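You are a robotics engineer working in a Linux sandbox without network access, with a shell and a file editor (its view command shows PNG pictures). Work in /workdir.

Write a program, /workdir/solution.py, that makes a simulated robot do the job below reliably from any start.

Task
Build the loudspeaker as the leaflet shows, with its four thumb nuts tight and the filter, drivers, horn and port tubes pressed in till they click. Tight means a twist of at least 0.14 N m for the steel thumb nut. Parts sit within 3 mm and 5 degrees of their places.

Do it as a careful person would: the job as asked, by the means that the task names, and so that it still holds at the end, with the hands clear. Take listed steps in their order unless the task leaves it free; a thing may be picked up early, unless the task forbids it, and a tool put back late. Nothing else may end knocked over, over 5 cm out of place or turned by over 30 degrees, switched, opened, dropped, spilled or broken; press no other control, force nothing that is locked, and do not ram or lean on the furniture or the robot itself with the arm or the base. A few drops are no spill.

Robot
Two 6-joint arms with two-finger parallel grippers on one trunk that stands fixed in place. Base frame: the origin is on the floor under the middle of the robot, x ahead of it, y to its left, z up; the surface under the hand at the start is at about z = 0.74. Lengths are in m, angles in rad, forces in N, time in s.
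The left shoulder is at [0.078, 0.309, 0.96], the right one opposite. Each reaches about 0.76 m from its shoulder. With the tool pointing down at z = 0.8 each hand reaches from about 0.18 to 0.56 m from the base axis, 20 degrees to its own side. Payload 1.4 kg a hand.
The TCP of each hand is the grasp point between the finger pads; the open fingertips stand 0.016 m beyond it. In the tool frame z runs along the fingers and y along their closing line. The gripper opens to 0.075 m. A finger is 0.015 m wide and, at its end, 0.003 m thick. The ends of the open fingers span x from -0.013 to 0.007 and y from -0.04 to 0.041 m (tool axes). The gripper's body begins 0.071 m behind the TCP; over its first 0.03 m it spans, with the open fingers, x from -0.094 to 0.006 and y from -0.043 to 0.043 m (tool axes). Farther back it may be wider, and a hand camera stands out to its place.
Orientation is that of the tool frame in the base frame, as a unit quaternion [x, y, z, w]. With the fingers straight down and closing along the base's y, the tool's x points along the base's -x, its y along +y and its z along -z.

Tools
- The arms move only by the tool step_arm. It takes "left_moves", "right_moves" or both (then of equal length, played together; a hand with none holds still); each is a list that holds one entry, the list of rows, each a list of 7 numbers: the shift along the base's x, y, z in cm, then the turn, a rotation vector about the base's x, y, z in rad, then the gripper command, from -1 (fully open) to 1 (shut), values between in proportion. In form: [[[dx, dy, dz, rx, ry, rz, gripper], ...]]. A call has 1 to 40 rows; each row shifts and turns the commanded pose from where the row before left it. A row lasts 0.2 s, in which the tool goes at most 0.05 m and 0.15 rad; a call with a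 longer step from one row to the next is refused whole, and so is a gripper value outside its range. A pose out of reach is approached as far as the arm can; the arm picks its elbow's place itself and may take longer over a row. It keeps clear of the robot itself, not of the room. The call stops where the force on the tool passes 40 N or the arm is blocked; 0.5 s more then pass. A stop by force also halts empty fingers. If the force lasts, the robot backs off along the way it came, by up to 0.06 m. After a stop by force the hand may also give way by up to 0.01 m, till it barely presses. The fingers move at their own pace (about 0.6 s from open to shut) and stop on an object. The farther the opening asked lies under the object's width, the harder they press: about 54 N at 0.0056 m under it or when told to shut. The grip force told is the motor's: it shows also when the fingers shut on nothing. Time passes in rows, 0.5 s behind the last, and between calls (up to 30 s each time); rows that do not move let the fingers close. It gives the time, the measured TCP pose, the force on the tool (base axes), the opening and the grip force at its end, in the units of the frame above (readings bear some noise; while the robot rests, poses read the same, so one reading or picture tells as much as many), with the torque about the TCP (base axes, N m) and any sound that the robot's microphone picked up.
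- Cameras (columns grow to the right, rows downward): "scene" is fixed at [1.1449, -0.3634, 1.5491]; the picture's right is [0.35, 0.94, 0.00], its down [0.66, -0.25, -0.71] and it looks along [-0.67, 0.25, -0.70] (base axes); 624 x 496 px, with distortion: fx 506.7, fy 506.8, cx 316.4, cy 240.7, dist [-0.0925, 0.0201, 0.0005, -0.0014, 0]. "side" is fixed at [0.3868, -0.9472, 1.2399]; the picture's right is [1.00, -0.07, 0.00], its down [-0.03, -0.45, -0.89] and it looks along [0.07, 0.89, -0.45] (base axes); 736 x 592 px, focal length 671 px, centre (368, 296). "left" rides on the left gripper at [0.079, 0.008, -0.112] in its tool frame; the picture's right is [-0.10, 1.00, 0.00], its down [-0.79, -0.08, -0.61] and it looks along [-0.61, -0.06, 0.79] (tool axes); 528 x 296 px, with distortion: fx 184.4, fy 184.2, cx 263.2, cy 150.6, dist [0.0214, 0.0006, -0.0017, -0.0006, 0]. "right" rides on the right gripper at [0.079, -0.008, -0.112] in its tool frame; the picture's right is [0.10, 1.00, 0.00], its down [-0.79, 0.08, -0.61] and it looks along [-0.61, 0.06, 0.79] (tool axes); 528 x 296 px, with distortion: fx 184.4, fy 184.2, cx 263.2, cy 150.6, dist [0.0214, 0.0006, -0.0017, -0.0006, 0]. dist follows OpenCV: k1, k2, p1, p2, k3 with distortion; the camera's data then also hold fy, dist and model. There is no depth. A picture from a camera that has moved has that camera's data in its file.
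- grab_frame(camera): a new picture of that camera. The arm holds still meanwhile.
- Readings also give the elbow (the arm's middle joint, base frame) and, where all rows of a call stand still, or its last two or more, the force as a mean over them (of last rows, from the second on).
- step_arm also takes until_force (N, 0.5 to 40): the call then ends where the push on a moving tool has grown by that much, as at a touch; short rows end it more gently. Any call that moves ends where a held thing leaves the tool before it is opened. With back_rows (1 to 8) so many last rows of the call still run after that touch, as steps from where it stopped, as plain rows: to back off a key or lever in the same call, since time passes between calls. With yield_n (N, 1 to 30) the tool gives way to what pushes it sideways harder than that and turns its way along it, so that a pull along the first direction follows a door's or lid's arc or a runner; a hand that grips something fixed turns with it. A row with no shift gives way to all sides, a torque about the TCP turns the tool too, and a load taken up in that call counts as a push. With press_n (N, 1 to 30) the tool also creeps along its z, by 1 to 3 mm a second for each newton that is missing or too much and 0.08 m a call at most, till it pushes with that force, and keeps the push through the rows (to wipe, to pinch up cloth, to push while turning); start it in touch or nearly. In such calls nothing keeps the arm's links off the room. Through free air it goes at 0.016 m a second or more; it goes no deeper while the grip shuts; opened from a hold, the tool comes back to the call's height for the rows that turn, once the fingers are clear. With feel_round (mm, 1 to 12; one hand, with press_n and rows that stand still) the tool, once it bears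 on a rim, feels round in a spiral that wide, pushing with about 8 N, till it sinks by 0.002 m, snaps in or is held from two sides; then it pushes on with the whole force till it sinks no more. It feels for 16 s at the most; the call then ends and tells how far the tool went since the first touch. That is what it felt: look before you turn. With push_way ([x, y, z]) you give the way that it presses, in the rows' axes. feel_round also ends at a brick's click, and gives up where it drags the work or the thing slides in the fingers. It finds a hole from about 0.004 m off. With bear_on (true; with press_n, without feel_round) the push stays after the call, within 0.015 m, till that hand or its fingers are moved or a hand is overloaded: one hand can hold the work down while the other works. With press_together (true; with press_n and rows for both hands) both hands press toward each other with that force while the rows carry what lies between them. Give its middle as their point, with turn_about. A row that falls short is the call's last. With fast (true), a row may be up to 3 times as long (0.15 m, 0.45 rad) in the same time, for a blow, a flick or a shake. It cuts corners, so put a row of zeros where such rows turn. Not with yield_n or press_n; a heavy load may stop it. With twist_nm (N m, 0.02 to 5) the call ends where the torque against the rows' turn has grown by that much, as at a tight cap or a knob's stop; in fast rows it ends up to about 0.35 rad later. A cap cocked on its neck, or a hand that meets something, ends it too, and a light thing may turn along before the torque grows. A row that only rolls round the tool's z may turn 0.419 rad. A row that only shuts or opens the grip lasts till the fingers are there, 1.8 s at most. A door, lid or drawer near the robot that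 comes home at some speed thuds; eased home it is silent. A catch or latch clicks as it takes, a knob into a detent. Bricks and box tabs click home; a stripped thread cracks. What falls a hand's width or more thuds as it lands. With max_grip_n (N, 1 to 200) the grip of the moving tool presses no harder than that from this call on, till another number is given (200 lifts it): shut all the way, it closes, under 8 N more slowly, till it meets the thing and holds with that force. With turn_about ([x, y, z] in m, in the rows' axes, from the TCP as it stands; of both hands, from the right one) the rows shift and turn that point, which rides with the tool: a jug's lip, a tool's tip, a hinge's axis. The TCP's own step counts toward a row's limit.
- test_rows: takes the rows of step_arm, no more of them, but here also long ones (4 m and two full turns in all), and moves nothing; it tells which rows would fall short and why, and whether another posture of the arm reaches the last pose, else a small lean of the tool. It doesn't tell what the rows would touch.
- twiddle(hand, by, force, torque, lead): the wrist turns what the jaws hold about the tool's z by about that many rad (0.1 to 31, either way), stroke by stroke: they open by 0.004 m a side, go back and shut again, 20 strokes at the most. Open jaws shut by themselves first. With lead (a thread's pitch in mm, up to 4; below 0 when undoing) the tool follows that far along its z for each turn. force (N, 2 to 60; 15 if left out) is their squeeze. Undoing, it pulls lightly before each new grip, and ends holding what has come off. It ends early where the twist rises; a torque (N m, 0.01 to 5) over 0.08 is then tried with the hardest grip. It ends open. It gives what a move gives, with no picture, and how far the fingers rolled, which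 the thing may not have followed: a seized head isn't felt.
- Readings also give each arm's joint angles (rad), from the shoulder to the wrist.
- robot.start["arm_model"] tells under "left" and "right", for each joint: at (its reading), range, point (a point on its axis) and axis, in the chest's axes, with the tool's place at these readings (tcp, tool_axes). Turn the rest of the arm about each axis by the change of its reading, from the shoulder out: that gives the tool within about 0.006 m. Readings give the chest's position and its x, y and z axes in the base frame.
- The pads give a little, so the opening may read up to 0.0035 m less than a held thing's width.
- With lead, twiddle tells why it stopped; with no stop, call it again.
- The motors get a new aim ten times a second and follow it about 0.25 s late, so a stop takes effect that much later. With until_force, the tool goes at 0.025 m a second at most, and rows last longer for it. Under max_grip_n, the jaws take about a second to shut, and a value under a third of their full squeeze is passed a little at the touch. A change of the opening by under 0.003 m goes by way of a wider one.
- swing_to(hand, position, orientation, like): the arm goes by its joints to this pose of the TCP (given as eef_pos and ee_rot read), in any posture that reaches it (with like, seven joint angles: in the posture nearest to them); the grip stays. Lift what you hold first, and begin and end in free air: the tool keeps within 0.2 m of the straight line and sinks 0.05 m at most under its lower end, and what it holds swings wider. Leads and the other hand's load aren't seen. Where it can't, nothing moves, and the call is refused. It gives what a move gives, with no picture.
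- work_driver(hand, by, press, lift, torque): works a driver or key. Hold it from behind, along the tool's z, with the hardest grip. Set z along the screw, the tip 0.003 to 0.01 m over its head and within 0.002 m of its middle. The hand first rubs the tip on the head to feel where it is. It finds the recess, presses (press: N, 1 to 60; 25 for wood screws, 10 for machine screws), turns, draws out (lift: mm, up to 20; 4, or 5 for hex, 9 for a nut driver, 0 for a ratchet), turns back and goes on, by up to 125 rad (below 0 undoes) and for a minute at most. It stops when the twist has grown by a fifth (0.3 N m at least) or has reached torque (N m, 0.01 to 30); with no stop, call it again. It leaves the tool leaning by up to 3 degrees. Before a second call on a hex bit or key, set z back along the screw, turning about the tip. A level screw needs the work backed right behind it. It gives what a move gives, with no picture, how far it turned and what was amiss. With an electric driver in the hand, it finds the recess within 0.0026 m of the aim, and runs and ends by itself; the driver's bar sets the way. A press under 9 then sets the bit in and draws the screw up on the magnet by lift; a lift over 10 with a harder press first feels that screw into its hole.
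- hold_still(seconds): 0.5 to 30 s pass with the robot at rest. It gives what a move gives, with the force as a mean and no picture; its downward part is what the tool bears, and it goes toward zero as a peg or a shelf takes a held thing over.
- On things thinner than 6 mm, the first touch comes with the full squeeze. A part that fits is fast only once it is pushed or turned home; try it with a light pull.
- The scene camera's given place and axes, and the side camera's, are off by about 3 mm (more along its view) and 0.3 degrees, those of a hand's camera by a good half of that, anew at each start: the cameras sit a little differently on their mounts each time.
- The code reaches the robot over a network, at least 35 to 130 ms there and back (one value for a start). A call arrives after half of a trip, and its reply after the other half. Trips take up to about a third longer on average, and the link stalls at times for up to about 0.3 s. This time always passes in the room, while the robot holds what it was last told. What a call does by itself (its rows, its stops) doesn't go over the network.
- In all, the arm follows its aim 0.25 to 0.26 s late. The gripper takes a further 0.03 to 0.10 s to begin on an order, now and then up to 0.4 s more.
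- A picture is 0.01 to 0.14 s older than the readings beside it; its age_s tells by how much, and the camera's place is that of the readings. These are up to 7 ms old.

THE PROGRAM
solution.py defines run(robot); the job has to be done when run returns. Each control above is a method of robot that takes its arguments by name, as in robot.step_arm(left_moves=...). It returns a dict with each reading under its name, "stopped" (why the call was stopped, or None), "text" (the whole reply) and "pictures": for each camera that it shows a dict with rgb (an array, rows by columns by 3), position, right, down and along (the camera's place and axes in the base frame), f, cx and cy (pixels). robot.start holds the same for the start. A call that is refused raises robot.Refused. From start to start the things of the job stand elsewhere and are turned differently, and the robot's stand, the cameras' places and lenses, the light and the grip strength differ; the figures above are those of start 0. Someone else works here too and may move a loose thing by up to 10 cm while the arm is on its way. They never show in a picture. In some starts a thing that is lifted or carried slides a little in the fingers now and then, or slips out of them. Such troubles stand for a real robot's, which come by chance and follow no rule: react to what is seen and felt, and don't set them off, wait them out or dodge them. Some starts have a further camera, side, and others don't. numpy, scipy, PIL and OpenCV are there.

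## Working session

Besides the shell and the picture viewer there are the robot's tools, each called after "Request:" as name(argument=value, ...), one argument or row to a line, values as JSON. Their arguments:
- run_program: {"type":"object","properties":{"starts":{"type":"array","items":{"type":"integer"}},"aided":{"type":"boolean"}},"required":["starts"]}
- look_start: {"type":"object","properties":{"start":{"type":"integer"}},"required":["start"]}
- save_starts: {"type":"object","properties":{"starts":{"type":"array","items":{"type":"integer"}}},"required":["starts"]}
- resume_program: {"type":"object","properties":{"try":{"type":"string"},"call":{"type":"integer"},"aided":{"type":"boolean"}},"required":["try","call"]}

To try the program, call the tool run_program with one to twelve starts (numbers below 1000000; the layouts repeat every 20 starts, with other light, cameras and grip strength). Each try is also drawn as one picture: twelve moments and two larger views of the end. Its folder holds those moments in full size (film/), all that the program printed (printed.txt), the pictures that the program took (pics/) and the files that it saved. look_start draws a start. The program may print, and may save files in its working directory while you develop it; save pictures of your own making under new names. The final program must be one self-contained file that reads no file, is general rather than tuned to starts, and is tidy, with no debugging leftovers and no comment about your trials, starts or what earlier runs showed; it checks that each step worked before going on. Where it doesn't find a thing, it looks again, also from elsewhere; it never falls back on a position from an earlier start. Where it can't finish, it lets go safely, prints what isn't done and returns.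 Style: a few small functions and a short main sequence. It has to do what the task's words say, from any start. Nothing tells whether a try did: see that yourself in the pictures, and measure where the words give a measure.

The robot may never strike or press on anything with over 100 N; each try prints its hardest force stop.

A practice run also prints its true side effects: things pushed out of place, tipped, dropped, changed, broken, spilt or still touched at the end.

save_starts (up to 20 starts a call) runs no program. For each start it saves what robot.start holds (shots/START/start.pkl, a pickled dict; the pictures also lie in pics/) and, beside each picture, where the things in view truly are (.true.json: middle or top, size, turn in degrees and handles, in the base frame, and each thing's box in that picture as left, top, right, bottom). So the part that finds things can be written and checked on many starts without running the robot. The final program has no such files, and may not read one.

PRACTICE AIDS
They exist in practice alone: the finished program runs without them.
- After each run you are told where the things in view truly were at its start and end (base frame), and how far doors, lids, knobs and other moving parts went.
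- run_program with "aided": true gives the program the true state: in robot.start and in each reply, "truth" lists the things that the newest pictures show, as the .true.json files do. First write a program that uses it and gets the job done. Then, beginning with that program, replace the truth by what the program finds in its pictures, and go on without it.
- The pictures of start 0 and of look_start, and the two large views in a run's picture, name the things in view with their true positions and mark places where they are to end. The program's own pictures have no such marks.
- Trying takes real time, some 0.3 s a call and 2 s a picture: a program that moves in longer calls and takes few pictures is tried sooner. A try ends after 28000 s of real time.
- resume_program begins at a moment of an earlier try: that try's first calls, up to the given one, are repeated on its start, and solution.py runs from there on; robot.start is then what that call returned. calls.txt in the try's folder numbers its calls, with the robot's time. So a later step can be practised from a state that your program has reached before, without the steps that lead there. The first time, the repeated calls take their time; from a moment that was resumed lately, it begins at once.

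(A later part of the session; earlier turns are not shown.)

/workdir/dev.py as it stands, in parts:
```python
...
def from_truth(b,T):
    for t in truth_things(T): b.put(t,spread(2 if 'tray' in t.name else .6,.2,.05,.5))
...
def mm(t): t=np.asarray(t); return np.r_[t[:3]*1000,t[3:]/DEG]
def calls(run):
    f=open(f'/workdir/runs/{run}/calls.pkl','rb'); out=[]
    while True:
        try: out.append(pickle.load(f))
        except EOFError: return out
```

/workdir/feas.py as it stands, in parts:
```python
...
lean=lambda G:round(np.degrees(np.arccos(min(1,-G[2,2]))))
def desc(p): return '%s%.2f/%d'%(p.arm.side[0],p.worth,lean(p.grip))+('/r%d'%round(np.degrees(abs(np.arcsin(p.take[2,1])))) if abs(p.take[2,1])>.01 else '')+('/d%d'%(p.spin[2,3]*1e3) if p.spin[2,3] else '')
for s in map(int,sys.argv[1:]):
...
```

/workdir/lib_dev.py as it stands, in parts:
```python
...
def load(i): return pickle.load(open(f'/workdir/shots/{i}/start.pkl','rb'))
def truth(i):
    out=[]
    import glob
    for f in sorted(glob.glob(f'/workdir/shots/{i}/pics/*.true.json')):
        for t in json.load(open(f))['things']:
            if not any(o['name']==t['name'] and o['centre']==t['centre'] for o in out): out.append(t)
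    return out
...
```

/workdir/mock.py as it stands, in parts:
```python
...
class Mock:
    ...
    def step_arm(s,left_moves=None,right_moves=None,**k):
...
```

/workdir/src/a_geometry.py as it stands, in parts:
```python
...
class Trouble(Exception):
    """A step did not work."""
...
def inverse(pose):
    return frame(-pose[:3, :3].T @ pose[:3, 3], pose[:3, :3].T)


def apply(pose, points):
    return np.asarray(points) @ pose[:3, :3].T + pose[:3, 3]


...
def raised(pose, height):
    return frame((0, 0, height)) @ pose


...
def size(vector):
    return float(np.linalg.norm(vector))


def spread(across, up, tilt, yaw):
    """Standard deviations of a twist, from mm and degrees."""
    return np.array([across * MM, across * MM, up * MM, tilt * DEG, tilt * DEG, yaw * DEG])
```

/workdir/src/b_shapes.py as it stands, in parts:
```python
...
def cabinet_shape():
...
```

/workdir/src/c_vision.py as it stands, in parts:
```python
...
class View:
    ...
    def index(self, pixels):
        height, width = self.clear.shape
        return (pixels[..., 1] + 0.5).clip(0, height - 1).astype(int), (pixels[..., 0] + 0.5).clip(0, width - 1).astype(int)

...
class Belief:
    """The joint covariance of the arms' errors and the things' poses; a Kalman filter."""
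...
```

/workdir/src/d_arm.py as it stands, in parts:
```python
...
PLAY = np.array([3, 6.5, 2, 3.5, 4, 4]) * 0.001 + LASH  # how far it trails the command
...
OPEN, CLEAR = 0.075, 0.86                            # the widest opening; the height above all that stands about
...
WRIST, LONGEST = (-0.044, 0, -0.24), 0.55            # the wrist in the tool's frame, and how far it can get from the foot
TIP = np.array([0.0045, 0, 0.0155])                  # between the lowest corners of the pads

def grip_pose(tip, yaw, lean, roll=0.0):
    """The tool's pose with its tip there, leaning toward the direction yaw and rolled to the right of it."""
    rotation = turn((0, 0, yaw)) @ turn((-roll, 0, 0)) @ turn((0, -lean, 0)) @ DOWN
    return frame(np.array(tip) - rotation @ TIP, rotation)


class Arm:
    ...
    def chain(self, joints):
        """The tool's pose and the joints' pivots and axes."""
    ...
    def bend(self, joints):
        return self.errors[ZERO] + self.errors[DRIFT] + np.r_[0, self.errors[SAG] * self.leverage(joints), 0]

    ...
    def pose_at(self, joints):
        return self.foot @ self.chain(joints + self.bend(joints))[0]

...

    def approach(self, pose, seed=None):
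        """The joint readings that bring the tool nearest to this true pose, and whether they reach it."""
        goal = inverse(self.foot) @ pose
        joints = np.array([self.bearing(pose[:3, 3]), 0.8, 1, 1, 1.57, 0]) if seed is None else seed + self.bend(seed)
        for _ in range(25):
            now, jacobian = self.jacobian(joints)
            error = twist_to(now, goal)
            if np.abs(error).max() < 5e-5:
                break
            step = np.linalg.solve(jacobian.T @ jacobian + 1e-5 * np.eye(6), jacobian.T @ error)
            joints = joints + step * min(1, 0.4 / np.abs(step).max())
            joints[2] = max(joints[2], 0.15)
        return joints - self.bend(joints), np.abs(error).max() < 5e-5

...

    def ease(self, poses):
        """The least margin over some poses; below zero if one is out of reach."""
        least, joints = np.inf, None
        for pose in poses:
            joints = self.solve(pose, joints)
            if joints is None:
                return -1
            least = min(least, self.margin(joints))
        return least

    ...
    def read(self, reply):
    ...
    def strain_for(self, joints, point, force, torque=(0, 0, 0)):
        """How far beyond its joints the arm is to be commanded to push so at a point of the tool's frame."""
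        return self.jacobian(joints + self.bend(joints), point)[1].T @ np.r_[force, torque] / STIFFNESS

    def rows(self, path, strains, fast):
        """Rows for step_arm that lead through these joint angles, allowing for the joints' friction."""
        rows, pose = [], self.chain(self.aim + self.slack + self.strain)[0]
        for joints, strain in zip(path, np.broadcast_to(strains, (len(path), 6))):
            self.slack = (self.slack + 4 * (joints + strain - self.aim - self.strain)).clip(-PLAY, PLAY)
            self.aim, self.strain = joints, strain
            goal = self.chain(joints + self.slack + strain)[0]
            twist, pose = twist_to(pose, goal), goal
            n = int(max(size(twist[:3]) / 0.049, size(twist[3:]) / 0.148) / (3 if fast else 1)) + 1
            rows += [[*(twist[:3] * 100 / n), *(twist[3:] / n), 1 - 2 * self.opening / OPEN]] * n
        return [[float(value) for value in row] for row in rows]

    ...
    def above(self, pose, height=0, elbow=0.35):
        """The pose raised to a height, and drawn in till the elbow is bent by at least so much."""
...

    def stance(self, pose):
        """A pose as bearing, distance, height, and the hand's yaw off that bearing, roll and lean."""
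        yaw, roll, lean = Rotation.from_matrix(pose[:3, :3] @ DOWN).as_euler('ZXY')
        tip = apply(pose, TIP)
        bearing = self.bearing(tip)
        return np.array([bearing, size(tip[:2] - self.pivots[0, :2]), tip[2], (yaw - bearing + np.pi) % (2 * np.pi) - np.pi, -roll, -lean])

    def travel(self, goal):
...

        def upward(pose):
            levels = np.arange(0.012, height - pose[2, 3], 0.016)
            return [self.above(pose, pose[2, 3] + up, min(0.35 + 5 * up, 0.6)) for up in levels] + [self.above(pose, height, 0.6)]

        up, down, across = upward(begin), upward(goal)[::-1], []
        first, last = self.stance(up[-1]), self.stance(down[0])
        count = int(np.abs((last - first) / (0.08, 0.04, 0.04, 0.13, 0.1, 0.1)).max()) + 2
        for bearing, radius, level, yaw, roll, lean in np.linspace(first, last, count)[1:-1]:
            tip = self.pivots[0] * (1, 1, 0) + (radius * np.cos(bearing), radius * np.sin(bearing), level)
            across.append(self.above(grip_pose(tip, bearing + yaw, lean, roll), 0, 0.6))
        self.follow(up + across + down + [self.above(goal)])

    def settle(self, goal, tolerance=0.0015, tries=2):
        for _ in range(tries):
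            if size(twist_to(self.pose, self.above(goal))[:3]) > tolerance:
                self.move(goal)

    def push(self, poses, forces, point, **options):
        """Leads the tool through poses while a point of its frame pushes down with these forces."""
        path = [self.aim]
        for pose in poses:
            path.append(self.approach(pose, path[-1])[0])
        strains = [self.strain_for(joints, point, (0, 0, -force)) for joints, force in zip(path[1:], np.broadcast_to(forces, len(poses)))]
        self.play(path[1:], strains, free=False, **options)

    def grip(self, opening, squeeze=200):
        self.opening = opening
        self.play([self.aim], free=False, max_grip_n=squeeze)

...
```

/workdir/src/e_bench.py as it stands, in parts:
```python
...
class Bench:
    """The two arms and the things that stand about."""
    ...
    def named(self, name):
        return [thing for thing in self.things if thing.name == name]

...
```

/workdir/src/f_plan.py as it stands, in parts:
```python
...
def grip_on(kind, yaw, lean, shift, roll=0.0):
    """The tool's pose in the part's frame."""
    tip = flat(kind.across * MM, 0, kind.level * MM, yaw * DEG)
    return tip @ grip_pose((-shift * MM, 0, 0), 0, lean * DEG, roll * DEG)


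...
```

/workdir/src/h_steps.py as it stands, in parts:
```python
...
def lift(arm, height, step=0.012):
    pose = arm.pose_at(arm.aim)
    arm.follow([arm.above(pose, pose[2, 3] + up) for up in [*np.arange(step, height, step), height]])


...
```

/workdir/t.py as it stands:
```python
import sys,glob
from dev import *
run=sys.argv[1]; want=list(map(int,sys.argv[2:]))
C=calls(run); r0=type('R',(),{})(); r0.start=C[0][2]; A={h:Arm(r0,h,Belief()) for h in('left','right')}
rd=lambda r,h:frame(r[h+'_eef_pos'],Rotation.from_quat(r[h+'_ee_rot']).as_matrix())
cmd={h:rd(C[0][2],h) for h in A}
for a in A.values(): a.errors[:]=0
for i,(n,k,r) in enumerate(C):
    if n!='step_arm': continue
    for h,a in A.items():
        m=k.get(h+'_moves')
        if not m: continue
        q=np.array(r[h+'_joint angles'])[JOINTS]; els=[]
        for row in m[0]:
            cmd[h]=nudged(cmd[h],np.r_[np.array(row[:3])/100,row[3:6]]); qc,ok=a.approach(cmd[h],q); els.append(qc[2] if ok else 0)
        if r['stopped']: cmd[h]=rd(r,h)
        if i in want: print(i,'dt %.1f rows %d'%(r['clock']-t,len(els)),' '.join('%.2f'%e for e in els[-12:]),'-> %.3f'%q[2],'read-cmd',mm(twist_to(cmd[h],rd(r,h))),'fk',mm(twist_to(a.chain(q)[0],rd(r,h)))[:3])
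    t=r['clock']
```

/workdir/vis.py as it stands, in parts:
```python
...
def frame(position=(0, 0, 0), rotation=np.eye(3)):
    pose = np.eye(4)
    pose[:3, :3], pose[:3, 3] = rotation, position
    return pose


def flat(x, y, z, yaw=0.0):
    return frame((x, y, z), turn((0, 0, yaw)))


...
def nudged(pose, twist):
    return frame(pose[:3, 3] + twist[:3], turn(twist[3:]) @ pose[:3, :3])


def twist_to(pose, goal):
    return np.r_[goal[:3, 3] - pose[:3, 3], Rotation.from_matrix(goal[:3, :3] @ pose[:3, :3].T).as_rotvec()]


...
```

```bash
cd /workdir; python t.py 012_start11 68 69 70 71 72 73 74 75 80; python t.py 012_start18 34 36 44 45 46 47; cat > t2.py <<'E'
import sys,glob
from dev import *
out=[]
for d in sorted(glob.glob("runs/01[12]_start*/calls.pkl")):
    run=d.split('/')[1]; C=calls(run); r0=type('R',(),{})(); r0.start=C[0][2]; A={h:Arm(r0,h,Belief()) for h in('left','right')}
    rd=lambda r,h:frame(r[h+'_eef_pos'],Rotation.from_quat(r[h+'_ee_rot']).as_matrix())
    cmd={h:rd(C[0][2],h) for h in A}
    for a in A.values(): a.errors[:]=0
    for i,(n,k,r) in enumerate(C):
        if n!='step_arm': continue
        for h,a in A.items():
            m=k.get(h+'_moves')
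            if not m: continue
            q=np.array(r[h+'_joint angles'])[JOINTS]; Q=[a.approach(cmd[h],q)[0]]
            for row in m[0]:
                cmd[h]=nudged(cmd[h],np.r_[np.array(row[:3])/100,row[3:6]]); Q.append(a.approach(cmd[h],q)[0])
            if r['stopped']: cmd[h]=rd(r,h); continue
            if run=='011_start4' and i>82: continue
            if abs(r[h+'_contact_force'][2])<4 and not k.get('fast'): out.append((run,i,h,q[2],mm(twist_to(cmd[h],rd(r,h))),q-Q[-1],np.diff(np.array(Q),axis=0)[-4:,2],min(x[2] for x in Q[-4:])))
pickle.dump(out,open('/tmp/el.pkl','wb'))
for o in out:
    if size(o[4][:3])>12: print(o[0][4:],o[1],o[2][0],'el %.2f min %.2f'%(o[3],o[7]),o[4][:3],'dq',o[5]*1e3,'last',o[6]*1e3)
for a,b in ((0,.4),(.4,.45),(.45,.5),(.5,.55),(.55,.6),(.6,.7),(.7,.9),(.9,3)):
    x=np.array([size(o[4][:3]) for o in out if a<=o[7]<b]); print(a,b,len(x),np.percentile(x,[50,90,100]))
E
python t2.py | cut -c1-190
```

```text
68 dt 1.5 rows 4 0.57 0.58 0.61 0.62 -> 0.614 read-cmd [-3.2  0.6  3.3  0.3  0.5  0. ] fk [-0.5  0.4 -0.3]
69 dt 2.1 rows 8 0.57 0.53 0.53 0.55 0.58 0.61 0.62 0.60 -> 0.606 read-cmd [ 1.   4.7  9.1  0.8 -1.3  0.2] fk [-0.4 -0.4  0.1]
70 dt 2.4 rows 8 0.56 0.51 0.50 0.53 0.58 0.63 0.64 0.61 -> 0.635 read-cmd [ 1.5  6.1  9.9  1.1 -1.7  0.2] fk [-0.4  0.1 -0. ]
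71 dt 2.2 rows 8 0.55 0.49 0.46 0.50 0.58 0.64 0.66 0.62 -> 0.627 read-cmd [ 0.3  4.9  8.   0.6 -1.2  0.3] fk [-0.3  0.5 -0. ]
72 dt 2.3 rows 8 0.56 0.47 0.42 0.49 0.59 0.66 0.68 0.63 -> 0.625 read-cmd [ 1.   5.4  9.5  0.9 -1.1  0.2] fk [-0.3  0.1  0. ]
73 dt 2.2 rows 8 0.56 0.43 0.36 0.47 0.60 0.67 0.69 0.64 -> 0.623 read-cmd [ 1.2  6.4  8.8  0.9 -1.2 -0.1] fk [-0.5 -0.2 -0.8]
74 dt 2.2 rows 8 0.55 0.38 0.00 0.46 0.60 0.68 0.70 0.66 -> 0.621 read-cmd [ 1.3  6.1  6.1  0.8 -0.6  0.1] fk [-0.3  0.5  0.1]
75 dt 1.4 rows 4 0.59 0.61 0.64 0.65 -> 0.649 read-cmd [-0.   0.3 -6.3 -0.1  0.4 -0.1] fk [-0.1  0.2  0.5]
80 dt 2.2 rows 8 0.68 0.64 0.62 0.65 0.70 0.75 0.76 0.73 -> 0.742 read-cmd [ 4.3  7.2  3.   0.8 -1.9  0.2] fk [-0.3  0.3  0.2]
34 dt 3.6 rows 15 1.96 1.92 1.88 1.73 1.55 1.35 1.11 0.75 0.87 0.44 0.56 0.56 -> 0.532 read-cmd [ 0.1 -2.1  1.7 -0.1  0.4  0.2] fk [0.6 0.1 0.5]
36 dt 1.2 rows 2 0.58 0.58 -> 0.560 read-cmd [ 0.9 -2.   4.6  0.  -0.1 -0.3] fk [ 0.3 -0.4  0.2]
44 dt 2.2 rows 8 0.61 0.55 0.51 0.56 0.64 0.70 0.71 0.67 -> 0.700 read-cmd [ 2.6  5.5 12.2  1.7 -1.7  0.4] fk [-0.1 -0.  -0.3]
45 dt 2.1 rows 8 0.62 0.53 0.49 0.56 0.65 0.71 0.73 0.69 -> 0.689 read-cmd [ 2.9  6.  12.5  1.5 -1.6  0.2] fk [-0.1 -0.5 -0.3]
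46 dt 2.3 rows 8 0.62 0.50 0.46 0.55 0.65 0.72 0.74 0.70 -> 0.702 read-cmd [ 2.4  7.4 12.7  1.7 -1.6 -0. ] fk [ 0.  -0.1  0. ]
47 dt 2.4 rows 8 0.61 0.48 0.44 0.54 0.65 0.73 0.76 0.72 -> 0.731 read-cmd [ 3.5  7.5 12.9  2.  -1.9  0.1] fk [ 0.1 -0.  -0.2]
start4 29 r el 0.70 min 0.72 [ 8.5  4.3 14.7] dq [  1.8 -19.6 -18.6  -4.3   4.5   3. ] last [ 16.4  17.4  -6.8 -11.1]
start4 57 r el 1.17 min 1.16 [-0.6  1.3 12.3] dq [  4.4 -26.9   6.2   6.    8.1   3.7] last [ 12.    9.7   2.1 -12.2]
start4 58 r el 1.16 min 1.16 [-0.3  2.4 12.3] dq [  6.  -21.9  -2.6   8.7   6.1   1. ] last [ 18.2  16.1   3.1 -17.8]
start4 61 r el 1.18 min 1.18 [-8.2 -1.1 -8.9] dq [ 1.4 10.5 -1.  31.8 -9.2  4.7] last [-2.3]
start4 66 r el 1.27 min 1.26 [ 1.4  5.1 11.2] dq [  7.6 -23.8   8.4 -10.8   3.6   3.6] last [ 11.1   8.8   2.1 -11.5]
start4 67 r el 1.26 min 1.26 [ 2.   5.5 12. ] dq [  7.2 -20.   -4.7  -0.5   0.7   3.8] last [ 16.9  15.    2.4 -16.5]
start4 68 r el 1.26 min 1.27 [ 1.9  6.3 11.5] dq [  8.4 -16.2  -8.6   1.2   0.3   0. ] last [ 24.5  20.8   1.3 -21.3]
start4 69 r el 1.28 min 1.27 [ 2.1  7.  11.4] dq [  8.  -24.1   8.8 -17.4  -0.6   1.9] last [ 32.9  24.1   0.1 -24.5]
start4 70 r el 1.28 min 1.27 [ 2.3  7.8 11.1] dq [ 10.2 -19.7   3.1 -13.9   0.3   8.5] last [ 38.8  26.2   0.5 -25.6]
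start4 71 r el 1.27 min 1.28 [ 2.5  8.7 11.5] dq [  9.8 -13.9 -10.2  -2.7  -1.8  13. ] last [ 42.7  28.2   3.6 -27.4]
start4 72 r el 1.28 min 1.28 [ 2.6  9.  10.9] dq [ 10.  -18.   -3.4 -12.3  -7.7  10.8] last [ 45.   33.8   7.4 -32. ]
start4 81 r el 0.46 min 0.47 [ -5.6  -0.1 -10.9] dq [ -1.9  22.6 -13.2  24.2   1.  -11.1] last [-28.7 -32.9 -38.6   0. ]
start5 20 r el 2.00 min 1.98 [-7.9 -5.7 -8.9] dq [-0.7 13.  19.4  0.5 -3.6 -1.4] last [-5.6 -6.  -6.4  0. ]
start5 23 r el 0.86 min 0.78 [ -5.6  -3.7 -15. ] dq [ -3.5  20.   16.8   3.2 -10.5  -5.8] last [67.  0.]
start5 25 r el 0.86 min 0.83 [ -5.8  -3.8 -16.3] dq [ -4.4  17.4  27.   -4.9 -12.5  -3.2] last [-14.2]
start5 26 r el 0.85 min 0.83 [ -6.6  -3.4 -14.3] dq [ -2.7  18.5  18.1   4.2 -13.6  -1.2] last [-5.1]
start5 27 r el 0.84 min 0.83 [ -7.4  -3.2 -11.5] dq [-1.3 19.2  5.  21.  -8.7  2.7] last [10.1]
start5 140 l el 0.48 min 0.48 [ -3.4  -1.3 -14.4] dq [ 5.4 26.  -0.3  1.6  1.3  4.4] last [5.3]
start5 141 l el 0.43 min 0.47 [ -2.8  -1.7 -14.8] dq [  3.6  49.6 -45.1  24.   -3.7  -6.5] last [-12.5]
start5 154 l el 0.59 min 0.59 [ 2.4 -3.5 12.6] dq [  2.6 -19.5  -5.2  -3.9  -8.7   5.2] last [ -78.5 -102.5 -143.4   -0. ]
start5 215 l el 0.64 min 0.62 [-2.1 11.  -4.8] dq [-18.9  -5.8  23.9   6.6  -4.2 -20.7] last [-4.2]
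start5 216 l el 0.67 min 0.56 [ 0.4 12.   2.5] dq [-21.9 -61.2 109.5 -59.7 -12.7 -22.6] last [ -80.  -104.6 -149.8    0. ]
start5 217 l el 0.68 min 0.56 [ 0.5 12.1 -0.4] dq [-21.9 -64.1 124.3 -75.6 -10.7 -22.6] last [0.]
start5 221 l el 0.67 min 0.55 [-0.5 12.4 -0. ] dq [-21.3 -59.9 117.7 -64.5  -6.  -24.6] last [0.]
start5 224 l el 0.67 min 0.56 [ 0.9 12.6  3.4] dq [-23.9 -66.1 115.9 -67.3 -14.1 -28.7] last [ -79.8 -104.4 -149.3    0. ]
start5 225 l el 0.68 min 0.56 [ 0.3 12.9  1. ] dq [-22.9 -64.1 120.8 -70.3 -10.1 -26.7] last [0.]
start5 227 l el 0.62 min 0.62 [-0.5 12.3 -1.9] dq [-22.1  -0.7   1.4  23.5  -6.1 -27.2] last [-3.9]
start5 228 l el 0.68 min 0.55 [ 1.6 12.7  2.7] dq [-24.7 -74.2 134.1 -84.4 -16.5 -30. ] last [ -80.9 -106.1 -152.9    0. ]
start5 229 l el 0.66 min 0.55 [ 0.4 12.8  1.5] dq [-22.7 -60.4 113.5 -62.7  -6.5 -24. ] last [0.]
start5 231 l el 0.66 min 0.65 [-0.8 12.1 -2.3] dq [-21.9  -3.2  11.6  14.7 -10.3 -24. ] last [-3.8]
start5 232 l el 0.67 min 0.53 [ 1.9 13.5  2.4] dq [-24.1 -75.8 140.5 -87.2  -8.7 -28.9] last [ -82.8 -109.1 -159.9    0. ]
start5 233 l el 0.68 min 0.53 [ 1.1 13.7  0.4] dq [-26.1 -76.5 148.9 -89.9 -10.7 -25.9] last [0.]
start5 235 l el 0.64 min 0.63 [-0.2 11.9 -3. ] dq [-21.8  -1.7   9.7  11.8 -10.4 -29.8] last [-4.1]
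start5 236 l el 0.68 min 0.52 [ 0.4 14.   3.4] dq [-26.1 -85.5 157.  -90.6 -13.1 -33.4] last [ -82.4 -108.9 -161.7    0. ]
start5 237 l el 0.67 min 0.52 [ 1.3 14.5  2.8] dq [-26.1 -77.8 141.5 -82.8 -11.1 -33.4] last [0.]
start5 238 l el 0.63 min 0.62 [ 1.7 11.6  8.1] dq [-23.9 -24.8  18.    7.1 -13.  -20.9] last [ -72.7  -94.7 -129.7   -0. ]
start5 239 l el 0.64 min 0.61 [-1.4 13.8 -3.8] dq [-25.9  -5.7  23.   11.  -14.  -27. ] last [-4.]
start5 240 l el 0.64 min 0.51 [ 1.9 15.2  3.7] dq [-27.7 -77.9 138.3 -81.4 -14.7 -36.9] last [ -83.6 -111.1 -168.3    0. ]
start5 241 l el 0.68 min 0.51 [ 1.8 15.6  0.3] dq [ -27.7  -87.9  173.3 -107.4   -8.7  -34.9] last [0.]
start5 242 l el 0.65 min 0.63 [4.  9.4 7. ] dq [-22.5 -22.3  20.8  -9.7 -17.4 -13.9] last [ -71.7  -92.1 -126.4   -0. ]
start5 243 l el 0.64 min 0.63 [-0.6 13.5 -1.9] dq [-25.5  -3.1   7.4  18.3 -17.4 -27.9] last [-3.7]
start5 244 l el 0.68 min 0.53 [ 1.4 16.2  3.4] dq [-29.1 -84.1 151.6 -87.4 -14.2 -37.8] last [ -82.5 -108.9 -161.5    0. ]
start5 245 l el 0.68 min 0.53 [ 0.9 15.4  2.1] dq [-27.1 -84.1 158.6 -94.4 -12.2 -36.8] last [0.]
start5 246 l el 0.66 min 0.62 [ 2.4 13.2  7.2] dq [-25.  -33.1  38.   -8.8 -10.3 -11.7] last [ -72.5  -93.6 -129.    -0. ]
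start5 247 l el 0.61 min 0.62 [ 0.6 14.7 -1. ] dq [-27.    2.1  -4.3  24.1 -11.4 -24.7] last [-3.8]
start5 248 l el 0.67 min 0.51 [ 2.3 15.4  4.1] dq [-28.5 -88.4 156.8 -96.3 -14.3 -34.4] last [ -83.4 -110.7 -166.7    0. ]
start5 249 l el 0.67 min 0.51 [ 1.5 17.   2.2] dq [-28.5 -84.4 160.8 -94.3  -5.3 -33.4] last [0.]
start5 250 l el 0.66 min 0.65 [ 2.3 14.9  7.5] dq [-28.1 -23.9  17.8   7.4 -11.1 -16.5] last [ -70.1  -89.9 -122.3   -0. ]
start5 251 l el 0.64 min 0.64 [ 0.4 15.  -0.9] dq [-28.    0.4  -2.8  25.6 -15.3 -34.5] last [-3.4]
start5 252 l el 0.64 min 0.51 [ 1.7 16.2  4.7] dq [-30.7 -77.5 135.1 -74.4 -14.3 -34.6] last [ -84.1 -111.6 -169.     0. ]
start5 253 l el 0.64 min 0.51 [ 1.9 16.4  3. ] dq [-28.6 -72.7 134.5 -75.6 -10.3 -31.6] last [0.]
start5 254 l el 0.64 min 0.63 [ 2.7 14.   8.3] dq [-27.8 -20.7   7.6  13.  -11.5 -18.5] last [ -71.7  -92.9 -125.7   -0. ]
start5 255 l el 0.62 min 0.63 [-0.3 15.4 -2.2] dq [-27.7   6.7 -11.1  34.2 -12.6 -29.5] last [-3.3]
start5 256 l el 0.69 min 0.53 [ 1.9 17.9  4.4] dq [-32.6 -90.9 161.3 -93.5 -17.4 -41.3] last [ -81.6 -109.2 -160.1    0. ]
start5 257 l el 0.70 min 0.53 [ 2.4 17.9  2.3] dq [ -32.6  -88.9  168.3 -105.5  -14.4  -41.3] last [0.]
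start5 258 l el 0.70 min 0.53 [ 2.7 18.4  2.8] dq [ -32.6  -88.9  166.3 -105.5  -14.4  -41.3] last [0.]
start5 259 l el 0.48 min 0.17 [ 0.7 16.6  3.3] dq [ -28.7 -159.3  306.6 -166.1  -11.7  -36.2] last [ -87.1 -227.   -42.2    0. ]
start6 25 r el 0.87 min 0.86 [ -6.3   2.8 -13.6] dq [ 7.6 27.4 -3.2 10.2 -7.6  6.9] last [11.5]
start6 26 r el 0.88 min 0.87 [ -6.7   1.9 -14.4] dq [ 6.6 22.4  9.1  2.6 -8.1  7.3] last [-7.3]
start6 27 r el 0.88 min 0.86 [ -6.8   1.4 -12.7] dq [ 6.6 14.  19.7 -3.8 -8.5  7.5] last [-5.5]
start7 25 r el 0.77 min 0.75 [ -5.5  -0.1 -10.9] dq [  0.1  12.4  19.2  -3.7 -10.8  -4.2] last [-10.7]
start7 26 r el 0.78 min 0.75 [ -6.3   0.4 -13.3] dq [  2.2  15.   22.9  -7.2 -14.   -0.9] last [1.4]
start7 27 r el 0.79 min 0.75 [ -7.8   0.1 -14.4] dq [  3.   10.4  37.9 -15.6  -8.4   9.3] last [-5.]
start7 42 r el 0.49 min 0.46 [ -2.6  -4.4 -11.1] dq [-0.7  0.3 30.5 -7.9  1.7  1.6] last [-19.5 -22.1 -25.7   0. ]
start7 53 r el 1.67 min 1.67 [12.7  1.2 15.8] dq [ -1.8 -21.9  -5.2 -35.3   0.7   2. ] last [13.7  7.5 -3.3 -0.4]
start7 54 r el 1.67 min 1.66 [ -8.4  -3.2 -12.6] dq [-2.4 14.  10.7 16.3  4.4  1. ] last [  7.1 -13.6  -9.4]
start7 55 r el 1.67 min 1.66 [-7.2 -2.4 -9.4] dq [-1.4  9.   8.7 16.3  4.4  3. ] last [0.]
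start7 64 l el 1.59 min 1.58 [ -6.8  -1.7 -10.1] dq [ 6.1 14.   9.6  5.4  2.1  2.4] last [-6.  -6.4 -6.8  0. ]
start7 69 l el 0.80 min 0.78 [ -5.8   2.7 -13.3] dq [ 0.9 11.6 19.9  6.  -2.  -4.8] last [-12.6]
start7 70 l el 0.80 min 0.77 [ -6.3   3.5 -14.2] dq [ 2.6  6.6 30.1  1.5  8.9  0. ] last [-12.2]
start7 77 l el 0.93 min 0.93 [ 9.  -7.8 18.9] dq [  2.3 -26.3  -6.5 -31.1  -1.    1.1] last [17.8 11.7 -8.  -3.5]
start7 78 l el 0.93 min 0.92 [ -7.2   2.1 -12.7] dq [ 2.  15.3 10.7 14.6 -1.6  4.5] last [ 11.  -14.1 -10.1]
start7 88 l el 1.32 min 1.30 [ -8.4   0.7 -15.3] dq [-0.1 15.  17.1  4.3 -0.7  2.2] last [-4.7 -5.1 -5.6  0. ]
start7 91 l el 0.53 min 0.35 [ -6.9  -0.5 -13.6] dq [ 5.5  7.2 23.7  3.5 -8.5  1.6] last [154.6   0. ]
start7 100 l el 0.70 min 0.70 [ -5.5   2.1 -11.2] dq [ 1.1 13.1  3.5 18.2 -8.8  6.7] last [  7.4 -15.3 -11.6]
start7 101 l el 0.70 min 0.70 [ -5.6   2.8 -12.2] dq [ 0.1 14.1  3.5 20.2 -8.8  6.7] last [0.]
start10 96 r el 0.40 min 0.32 [ -7.4  -2.6 -10.5] dq [  1.6 -16.1  75.5 -20.8   4.7   4.5] last [-367.4 -358.2  -39.9    0. ]
start10 98 r el 0.54 min 0.32 [ -7.2  -1.2 -14.1] dq [ 0.1 18.7 19.5  3.4 -7.5  4.9] last [197.2   0. ]
start10 101 r el 0.59 min 0.54 [ -7.2  -2.4 -15.1] dq [-2.   9.4 41.2 -9.9 -8.9  2.2] last [10.6  0. ]
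start11 30 r el 0.50 min 0.49 [ 8.7  3.9 15.6] dq [ -0.2 -32.7   7.1 -24.6  -1.5  -2.8] last [  5.3 -29.2 -53.2 -49.1]
start11 42 r el 0.42 min 0.29 [ -6.9  -2.6 -13.1] dq [-0.5 13.8 23.1  5.  -2.   2. ] last [-122.8  138.3  -30.3    0. ]
start11 44 r el 0.55 min 0.34 [ -7.3   1.5 -15.8] dq [  0.2  -1.8  54.1 -14.7  -1.8  -2.5] last [ -81.4 -235.   152.3    0. ]
start11 62 r el 0.50 min 0.48 [ 6.4  5.4 15.6] dq [  2.7 -31.2  14.7 -38.3   0.8  -0.4] last [-121.7   76.6 -265.     0. ]
start12 99 r el 0.81 min 0.73 [ -6.1  -0.7 -10.3] dq [ 3.3 16.3  8.1  7.5 -3.4  4.1] last [-378.3   20.1   54.6    0. ]
start12 101 r el 0.85 min 0.80 [ -7.5   0.4 -11.2] dq [  4.1  20.3   3.   13.4 -10.7   3.5] last [45.  0.]
start12 103 r el 0.85 min 0.85 [ -7.4   0.1 -12.1] dq [  3.5  25.2  -2.8  18.5 -10.6  -0.4] last [5.8 0. ]
start12 104 r el 0.85 min 0.85 [ -7.6  -0.3 -13.2] dq [ 4.4 29.7 -7.7 23.  -7.2 -0.4] last [4.9 0. ]
start12 144 l el 0.35 min 0.31 [ -5.    0.7 -15.3] dq [  3.1   4.8  43.4 -14.    9.9   1. ] last [-23.6]
start18 41 r el 0.64 min 0.64 [ 4.6  4.3 13.3] dq [  3.5 -15.8 -13.9  -6.1  -2.1   0.4] last [ 26.2  22.7   8.5 -16.5]
start18 42 r el 0.67 min 0.64 [ 4.1  4.6 13.4] dq [  5.  -27.    4.2 -19.9   0.9   3.5] last [ 39.1  37.1  12.6 -25. ]
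start18 43 r el 0.68 min 0.64 [ 3.9  6.  12.8] dq [  6.3 -31.2  18.9 -33.    0.2  -2.6] last [ 57.7  50.8  12.8 -34.2]
start18 44 r el 0.70 min 0.64 [ 2.6  5.5 12.2] dq [  2.7 -35.5  25.8 -31.6 -12.1   1.2] last [ 79.7  59.   11.6 -38.1]
start18 45 r el 0.69 min 0.65 [ 2.9  6.  12.5] dq [  4.5 -22.7  -0.4 -15.1 -10.3   5.8] last [ 95.4  63.   13.6 -38.1]
start18 46 r el 0.70 min 0.65 [ 2.4  7.4 12.7] dq [  6.5 -21.3  -2.8 -12.1  -9.2  11.7] last [103.3  68.6  21.3 -39.4]
start18 47 r el 0.73 min 0.65 [ 3.5  7.5 12.9] dq [  4.2 -30.3  14.2 -29.  -14.3   8.5] last [114.2  80.9  29.2 -45.5]
start19 30 r el 0.57 min 0.60 [ 8.2  4.7 14.9] dq [  3.2 -14.4 -26.5  -0.7   3.3   7.3] last [ 16.1  23.8  -5.3 -16.6]
start19 33 r el 0.24 min 0.15 [ -7.8  -5.6 -20.1] dq [-1.3 34.5 17.9  6.2  3.4  2.7] last [  3.5 -39.1  68.1   0. ]
start3 32 r el 0.48 min 0.46 [ 7.4  5.7 15. ] dq [  1.9 -38.5  19.5 -25.3  -6.    4.8] last [ 90.1  33.  -10.1 -27.6]
start3 171 r el 0.74 min 0.64 [ -5.3  -2.  -11.8] dq [ 1.1 13.8 19.6 -2.  -4.1  1.3] last [-417.7   25.5   61.8    0. ]
start3 173 r el 0.81 min 0.73 [ -5.3  -0.5 -14.2] dq [  1.   25.4   5.8   3.  -11.9  -3.8] last [74.6  0. ]
start3 175 r el 0.83 min 0.80 [ -5.1  -2.6 -15.7] dq [ -4.   22.9  18.6  -5.3 -12.4  -0.8] last [7.2 0. ]
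start3 176 r el 0.83 min 0.80 [ -6.2  -2.  -15.1] dq [ -3.2  17.4  29.1  -8.4 -12.    2.8] last [-10.5   0. ]
start8 95 r el 1.88 min 1.87 [-7.7 -3.9 -8.4] dq [ 1.2 19.9  5.7 11.4 -5.9  0.7] last [-5.5 -5.9 -6.2  0. ]
start8 98 r el 0.83 min 0.79 [ -6.3  -1.1 -10.4] dq [ -0.8  34.1 -23.8  34.8 -13.5  -5.8] last [57.9  0. ]
start8 100 r el 0.86 min 0.85 [ -6.4  -3.3 -11.6] dq [ -5.   26.4  -4.7  25.6 -15.3  -4.2] last [8.8 0. ]
start8 101 r el 0.85 min 0.85 [-6.3 -3.2 -9.8] dq [-3.  15.5  7.  14.9 -9.8 -0.3] last [-13.6   0. ]
0 0.4 53 [ 4.7 15.2 22.3]
0.4 0.45 22 [ 3.   7.2 10.3]
0.45 0.5 55 [ 4.7 12.2 18.3]
0.5 0.55 76 [ 5.7 16.4 18.8]
0.55 0.6 115 [ 5.9 10.8 17.7]
0.6 0.7 158 [ 5.7 13.6 16.8]
0.7 0.9 178 [ 5.4 13.6 17.7]
0.9 3 552 [ 3.1  7.1 22.3]
```

```bash
cd /workdir
python - <<'E'
import re
p='/workdir/src/d_arm.py'; s=open(p).read()
def between(a,b,new):
    global s
    i=s.index(a); j=s.index(b,i); s=s[:i]+new+s[j:]
s=s.replace("TIP = np.array([0.0045, 0, 0.0155]) ","BENT, CRUISE = 0.5, 0.65                             # the least bend of the elbow at work and on the way\nTIP = np.array([0.0045, 0, 0.0155]) ")
between("    def approach(","    def ease(",'''    def approach(self, pose, seed=None, elbow=BENT):
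        """The joint readings for a true pose, drawn in till the elbow stays bent; and how far it was drawn in."""
        goal = inverse(self.foot) @ pose
        joints = np.array([self.bearing(pose[:3, 3]), 0.8, 1, 1, 1.57, 0]) if seed is None else seed + self.bend(seed)
        for _ in range(20):
            now, jacobian = self.jacobian(joints)
            error, short = twist_to(now, goal), 0
            step = least_squares(jacobian, error)
            if joints[2] + step[2] < elbow:
                error -= jacobian[:, 2] * (elbow - joints[2])
                jacobian[:, 2] = np.cos(joints[0]), np.sin(joints[0]), 0, 0, 0, 0
                step = least_squares(jacobian, error)
                short, step[2] = step[2], elbow - joints[2]
            joints = joints + step * 0.4 / max(np.abs(step).max(), 0.4)
            if np.abs(step).max() < 0.002:
                return joints - self.bend(joints), short
        return joints - self.bend(joints), np.inf

    def solve(self, pose, seed=None):
        """The joint readings at which the tool truly has this pose, or None."""
        if size(apply(pose, WRIST) - self.pivots[0] - (0, 0, 0.04)) > LONGEST:
            return None
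        joints, short = self.approach(pose, seed)
        return joints if not short and self.margin(joints) > 0 else None

    def margin(self, joints):
        """How far the joints are from their stops, and the elbow from being too straight."""
        elbow = joints[2] + self.bend(joints)[2]
        return min((joints - self.limits[:, 0]).min() - 0.03, (self.limits[:, 1] - joints).min() - 0.03, (elbow - BENT + 0.02) / 4)

''')
between("    def rows(","    def stance(",'''    def rows(self, path, strains):
        """Rows for step_arm that lead through these joint angles, allowing for the joints' friction."""
        rows, told = [], self.aim + self.slack + self.strain
        pose = self.chain(told)[0]
        for joints, strain in zip(path, np.broadcast_to(strains, (len(path), 6))):
            self.slack = (self.slack + 4 * (joints + strain - self.aim - self.strain)).clip(-PLAY, PLAY)
            self.aim, self.strain, goal = joints, strain, joints + self.slack + strain
            twist = twist_to(pose, self.chain(goal)[0])
            count = int(max(size(twist[:3]) / 0.046, size(twist[3:]) / 0.14, abs(goal[2] - told[2]) / 0.11)) + 1
            for told in np.linspace(told, goal, count + 1)[1:]:
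                twist, pose = twist_to(pose, self.chain(told)[0]), self.chain(told)[0]
                parts = int(max(size(twist[:3]) / 0.0499, size(twist[3:]) / 0.1499)) + 1
                rows += [[*(twist[:3] * 100 / parts), *(twist[3:] / parts), 1 - 2 * self.opening / OPEN]] * parts
        return [[float(value) for value in row] for row in rows]

    def play(self, path, strains=0, free=True, **options):
        """Runs through joint angles. In free air, what the arm falls short by is made up for from then on."""
        rows = self.rows(path, strains)
        for start in range(0, len(rows), 40):
            reply = self.robot.step_arm(**{f'{self.side}_moves': [rows[start:start + 40]]}, **options)
            self.read(reply)
            self.clicked |= any(sound in str(reply.get('heard')) for sound in ('snap', 'click'))
            if reply['stopped'] or 'out of reach' in reply['text']:
                self.aim, self.slack, self.strain = self.joints, np.zeros(6), np.zeros(6)
                raise Trouble(f"the {self.side} arm was stopped: {reply['stopped'] or 'out of reach'}")
        if free:
            miss = size(twist_to(self.pose, self.pose_at(self.aim))[:3])
            self.aim = self.aim + 0.7 * (self.joints - self.aim) * 0.012 / max(miss, 0.012)

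    def path(self, poses, elbows=BENT):
        path = [self.aim]
        for pose, elbow in zip(poses, np.broadcast_to(elbows, len(poses))):
            path.append(self.approach(pose, path[-1], elbow)[0].clip(*self.limits.T))
        return path[1:]

    def follow(self, poses, elbows=BENT, **options):
        """Leads the tool through poses in free air, and lets it come to rest."""
        path = self.path(poses, elbows)
        self.play(path + path[-1:], **options)

    def move(self, goal, step=0.012, **options):
        """Goes straight to a pose."""
        begin = self.pose_at(self.aim)
        twist = twist_to(begin, self.within_reach(goal))
        count = int(max(size(twist[:3]), size(twist[3:]) / 5) / step) + 1
        self.follow([nudged(begin, twist * i / count) for i in range(1, count + 1)], **options)

    def within_reach(self, pose, elbow=BENT):
        return self.pose_at(self.approach(pose, None, elbow)[0])

''')
between("        def upward(pose):","    def grip(self",'''        def upward(pose):
            rises = np.r_[np.arange(0, height - pose[2, 3] - 0.004, 0.016), max(height - pose[2, 3], 0)]
            return [(raised(pose, up), min(BENT + 4 * up, CRUISE)) for up in rises]

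        up, down, across = upward(begin), upward(goal)[::-1], []
        first, last = (self.stance(self.within_reach(pose, CRUISE)) for pose, _ in (up[-1], down[0]))
        count = int(np.abs((last - first) / (0.07, 0.04, 0.04, 0.12, 0.1, 0.1)).max()) + 2
        for bearing, radius, level, yaw, roll, lean in np.linspace(first, last, count)[1:-1]:
            tip = self.pivots[0] * (1, 1, 0) + (radius * np.cos(bearing), radius * np.sin(bearing), level)
            across.append((grip_pose(tip, bearing + yaw, lean, roll), CRUISE))
        self.follow(*zip(*up[1:], *across, *down))

    def settle(self, goal, tolerance=0.0015, tries=2):
        for _ in range(tries):
            if size(twist_to(self.pose, self.within_reach(goal))[:3]) > tolerance:
                self.move(goal)

    def push(self, poses, forces, point):
        """Leads the tool through poses while a point of its frame pushes down with these forces."""
        path = self.path(poses, BENT - 0.06)
        strains = [self.strain_for(joints, point, (0, 0, -force)) for joints, force in zip(path, np.broadcast_to(forces, len(poses)))]
        self.play(path, strains, free=False)

''')
open(p,'w').write(s)
p='/workdir/src/a_geometry.py'; s=open(p).read()
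s=s.replace('def spread(','''def least_squares(matrix, vector):
    return np.linalg.solve(matrix.T @ matrix + 1e-6 * np.eye(6), matrix.T @ vector)


def spread(''')
open(p,'w').write(s)
p='/workdir/src/h_steps.py'; s=open(p).read()
s=s.replace("[arm.above(pose, pose[2, 3] + up) for up","[raised(pose, up) for up")
open(p,'w').write(s)
E
python - <<'E'
s=open('/workdir/feas.py').read()
s=s.replace("def desc(p): return '%s%.2f/%d'%(p.arm.side[0],p.worth,lean(p.grip))","def el(a,P): q=a.solve(P); return -1 if q is None else (q+a.bend(q))[2]\ndef desc(p): return '%s%.2f/%d(%.2f,%.2f)'%(p.arm.side[0],p.worth,lean(p.grip),el(p.arm,part.pose@p.facing@p.take),el(p.arm,(cab.pose@seat if spot is None else spot)@p.spin@p.grip))")
open('/workdir/feas.py','w').write(s)
E
(python feas.py 0 1 2 3 4 5 6 7 8 9 > f1.txt &  python feas.py 10 11 12 13 14 15 16 17 18 19 > f2.txt; wait); grep -c FAIL f1.txt f2.txt; grep -h -A3 "^\(0\|11\|19\) " f1.txt f2.txt; grep -h -B1 FAIL f1.txt f2.txt
```

```text
f1.txt:0
f2.txt:1
0 cab [557. -80.] -4: 
   filter r0.96/18(1.31,0.81) | brace r0.57/31(0.91,1.10)/r14 r0.43/23(0.79,1.12)/r23 | pad r0.88/12(1.52,1.39)>r0.56/40(1.92,0.72)/d12 r0.84/12(0.88,0.95) | baffle r0.88/18(1.96,0.89)
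   nut r0.99/12(1.97,1.40)[12:180] r0.99/12(1.93,1.45)>l0.88/34(2.01,1.01)[34:80] r0.90/31(2.28,1.38)[31:140] r0.98/12(1.75,1.45)>l0.99/12(1.44,0.85)[12:180]
   driver r0.85/40(0.86,1.76) l0.99/12(1.78,1.40)>r0.94/23(1.72,1.09) l0.87/37(1.83,0.99) l0.90/31(1.74,0.97) | horn l0.89/27(0.79,1.70)>r0.88/27(1.70,0.93) | port l0.91/27(0.81,1.82)>r0.89/12(1.41,1.17) l0.84/31(0.89,1.28)   14.2s
--
11 cab [554. -75.] -5: 
   filter r0.95/18(1.31,0.81) | brace r0.56/31(0.91,1.09)/r14 r0.43/23(0.80,1.12)/r23 | pad r0.88/12(1.52,1.47)>r0.56/40(1.97,0.75)/d12 r0.84/12(0.89,0.99) | baffle r0.88/18(2.02,0.91)
   nut r0.99/12(1.97,1.44)[12:180] r0.99/12(1.93,1.52)>l0.88/34(2.09,1.03)[34:80] r0.94/23(2.11,1.14)[23:140] r0.98/12(1.75,1.52)>l0.99/12(1.54,0.88)[12:180]
   driver r0.85/40(0.86,1.78) l0.99/12(1.78,1.51)>r0.97/18(1.66,0.87) l0.88/34(1.76,0.88) l0.90/31(1.74,1.00) | horn l0.89/27(0.78,1.77)>r0.88/27(1.77,0.93) | port l0.81/43(1.42,0.83) l0.84/31(0.89,1.31)   16.0s
--
19 cab [563. -69.] -5: 
   filter r0.93/23(1.46,0.92) | brace r0.56/31(0.91,0.98)/r14 r0.43/23(0.79,1.02)/r23 | pad r0.88/12(1.51,1.46)>r0.53/43(2.00,0.69)/d12 r0.84/12(0.88,0.88) | baffle r0.86/23(2.07,0.91)
   nut r0.99/12(1.97,1.37)[12:180] r0.99/12(1.93,1.51)>l0.87/37(2.12,1.09)[37:80] r0.90/31(2.28,1.36)[31:140] r0.98/12(1.75,1.51)>l0.99/12(1.51,0.79)[12:160]
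   driver r0.85/40(0.86,1.72) l0.99/12(1.78,1.47)>r0.94/23(1.78,1.01) l0.87/37(1.83,0.98) l0.90/31(1.74,0.94) | horn l0.89/27(0.78,1.75)>r0.86/31(1.82,0.99) | port l0.66/43(1.42,0.80) l0.84/31(0.89,1.27)   11.2s
10 cab [562. -83.] 8: 
   filter r0.96/18(1.35,0.80) | brace r0.62/34(0.71,1.31)/r10 r0.43/23(0.85,1.06)/r23 | pad r0.87/12(1.54,1.46)>l0.85/27(1.74,0.76) FAIL | baffle r0.84/23(2.07,0.85)
```

```bash
cd /workdir; grep -h -o "| pad.*| baffle" f1.txt f2.txt | cut -c1-120; cat > t.py <<'E'
from dev import *
from lib_dev import load,truth
import dev
dev.BENT=0.3
for s in (10,0,19):
    r=type('R',(),{})(); r.start=load(s); b=Bench(r); from_truth(b,truth(s)); cab=b.named('cabinet')[0]; cab.shape=cabinet_shape()
    for n,seat in LEAFLET[:3]: cab.shape.fitted.append((SHAPES[n],seat))
    for y in (.106,-.106):
        for a in b.arms:
            for yaw in (90,-90):
                out=[]
                for lean in (6,12,18,23,27,31,34,37,40):
                    for shift in (3,20,30):
                        P=cab.pose@flat(0,y,.012)@grip_on(KINDS['pad'],yaw,lean,shift); q,short=a.approach(P,None,.3)
                        room=b.room(P,.0555)
                        if short==0 and room>0 and min((q-a.limits[:,0]).min(),(a.limits[:,1]-q).min())>0.02: out.append('%d/%d e%.2f+%.2f r%.0f'%(lean,shift,q[2],a.approach(raised(P,.02),None,.3)[0][2],room*1e3))
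                if out: print(s,y,a.side,yaw,*out,sep=' | ')
E
python t.py
```

```text
| pad r0.88/12(1.52,1.39)>r0.56/40(1.92,0.72)/d12 r0.84/12(0.88,0.95) | baffle
| pad r0.88/12(1.51,1.40)>l0.77/27(1.76,0.75) r0.83/12(0.88,1.00) | baffle
| pad r0.88/12(1.51,1.46)>r0.64/34(1.91,0.76)/d6 r0.84/12(0.88,1.08) | baffle
| pad r0.88/12(1.51,1.46)>l0.72/34(1.84,0.71)/d6 r0.84/12(0.88,1.06) | baffle
| pad r0.87/12(1.51,1.50)>l0.85/27(1.71,0.75) r0.79/23(0.93,0.74) | baffle
| pad r0.87/12(1.52,1.54)>l0.73/34(1.83,0.77)/d6 r0.84/12(0.88,1.05) | baffle
| pad r0.88/12(1.52,1.44)>l0.72/34(1.81,0.74)/d6 r0.84/12(0.88,0.90) | baffle
| pad r0.88/12(1.54,1.46)>l0.84/27(1.74,0.76) r0.84/12(0.93,1.02) | baffle
| pad r0.87/12(1.51,1.42)>l0.84/27(1.73,0.75) r0.83/12(0.88,1.01) | baffle
| pad r0.88/12(1.51,1.46)>l0.73/34(1.84,0.79)/d6 r0.83/12(0.88,0.94) | baffle
| pad r0.87/12(1.54,1.46)>l0.85/27(1.74,0.76) FAIL | baffle
| pad r0.88/12(1.52,1.47)>r0.56/40(1.97,0.75)/d12 r0.84/12(0.89,0.99) | baffle
| pad r0.88/12(1.51,1.46)>l0.84/27(1.74,0.76) r0.83/12(0.88,0.91) | baffle
| pad r0.88/12(1.51,1.46)>l0.84/27(1.74,0.74) r0.84/12(0.88,1.10) | baffle
| pad r0.88/12(1.51,1.51)>r0.64/34(1.95,0.72)/d6 r0.84/12(0.88,1.07) | baffle
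| pad r0.88/12(1.51,1.46)>l0.85/27(1.74,0.83) r0.68/23(0.93,0.70) | baffle
| pad r0.87/12(1.51,1.46)>l0.78/27(1.75,0.73) r0.83/12(0.88,0.92) | baffle
| pad r0.88/12(1.51,1.45)>l0.63/37(1.90,0.70)/d12 r0.84/12(0.88,0.94) | baffle
| pad r0.88/12(1.51,1.46)>r0.56/40(1.97,0.73)/d12 r0.84/12(0.88,1.00) | baffle
| pad r0.88/12(1.51,1.46)>r0.53/43(2.00,0.69)/d12 r0.84/12(0.88,0.88) | baffle
10 | 0.106 | left | -90 | 18/20 e0.46+0.31 r4 | 18/30 e0.60+0.54 r4 | 23/3 e0.57+0.50 r4 | 23/20 e0.74+0.69 r4 | 23/30 e0.81+0.77 r4 | 27/3 e0.76+0.72 r2 | 27/20 e0.87+0.84 r2 | 27/30 e0.93+0.90 r1 | 31/3 e0.89+0.86 r1 | 31/20 e0.98+0.96 r1 | 34/3 e0.98+0.95 r1 | 34/20 e1.06+1.03 r1 | 37/3 e1.05+1.03 r0 | 40/3 e1.12+1.10 r0
10 | -0.106 | right | 90 | 6/3 e0.43+0.30 r5 | 6/20 e0.48+0.37 r5 | 6/30 e0.50+0.40 r5 | 12/3 e0.50+0.40 r5 | 12/20 e0.52+0.43 r5 | 12/30 e0.52+0.43 r5 | 18/3 e0.53+0.45 r4 | 18/20 e0.53+0.44 r4 | 18/30 e0.52+0.42 r4 | 23/3 e0.54+0.45 r4 | 23/20 e0.51+0.41 r4 | 23/30 e0.49+0.37 r4 | 27/3 e0.53+0.44 r2 | 27/20 e0.48+0.37 r2 | 27/30 e0.44+0.30 r1 | 31/3 e0.50+0.40 r1 | 31/20 e0.42+0.30 r1 | 34/3 e0.46+0.35 r1
10 | -0.106 | right | -90 | 6/20 e0.49+0.38 r4 | 6/30 e0.47+0.33 r5 | 12/3 e0.46+0.32 r5 | 12/20 e0.39+0.30 r5 | 18/3 e0.30+0.30 r4
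0 | 0.106 | left | -90 | 34/20 e0.44+0.30 r1 | 37/3 e0.45+0.34 r0 | 40/3 e0.56+0.51 r0
0 | 0.106 | right | 90 | 34/20 e0.43+0.30 r1 | 37/20 e0.61+0.57 r0
0 | -0.106 | right | 90 | 6/3 e0.85+0.81 r5 | 6/20 e0.92+0.88 r5 | 6/30 e0.95+0.92 r5 | 12/3 e0.95+0.92 r5 | 12/20 e1.00+0.96 r5 | 12/30 e1.02+0.99 r5 | 18/3 e1.03+1.00 r4 | 18/20 e1.06+1.03 r4 | 18/30 e1.08+1.05 r4 | 23/3 e1.08+1.05 r4 | 23/20 e1.10+1.08 r4 | 23/30 e1.12+1.09 r4 | 27/3 e1.11+1.09 r2 | 27/20 e1.13+1.11 r2 | 27/30 e1.14+1.12 r1 | 31/3 e1.14+1.12 r1 | 31/20 e1.16+1.13 r1 | 34/3 e1.16+1.14 r1 | 34/20 e1.17+1.15 r1 | 37/3 e1.18+1.16 r0 | 40/3 e1.19+1.17 r0
0 | -0.106 | right | -90 | 6/20 e0.92+0.89 r4 | 6/30 e0.89+0.85 r5 | 12/3 e0.89+0.85 r5 | 12/20 e0.82+0.77 r5 | 12/30 e0.77+0.72 r5 | 18/3 e0.77+0.72 r4 | 18/20 e0.66+0.61 r4 | 18/30 e0.58+0.51 r4 | 23/3 e0.62+0.56 r4 | 23/20 e0.44+0.30 r4
19 | -0.106 | right | 90 | 6/3 e0.75+0.70 r5 | 6/20 e0.83+0.79 r5 | 6/30 e0.87+0.84 r5 | 12/3 e0.87+0.84 r5 | 12/20 e0.93+0.90 r5 | 12/30 e0.96+0.93 r5 | 18/3 e0.97+0.94 r4 | 18/20 e1.01+0.98 r4 | 18/30 e1.04+1.01 r4 | 23/3 e1.03+1.00 r4 | 23/20 e1.07+1.04 r4 | 23/30 e1.08+1.06 r4 | 27/3 e1.08+1.05 r2 | 27/20 e1.10+1.08 r2 | 27/30 e1.12+1.09 r1 | 31/3 e1.12+1.09 r1 | 31/20 e1.14+1.11 r1 | 34/3 e1.14+1.12 r1 | 34/20 e1.16+1.13 r1 | 37/3 e1.16+1.14 r0 | 40/3 e1.18+1.16 r0
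19 | -0.106 | right | -90 | 6/20 e0.84+0.81 r4 | 6/30 e0.80+0.76 r5 | 12/3 e0.80+0.75 r5 | 12/20 e0.70+0.65 r5 | 12/30 e0.64+0.57 r5 | 18/3 e0.63+0.57 r4 | 18/20 e0.46+0.32 r4
```

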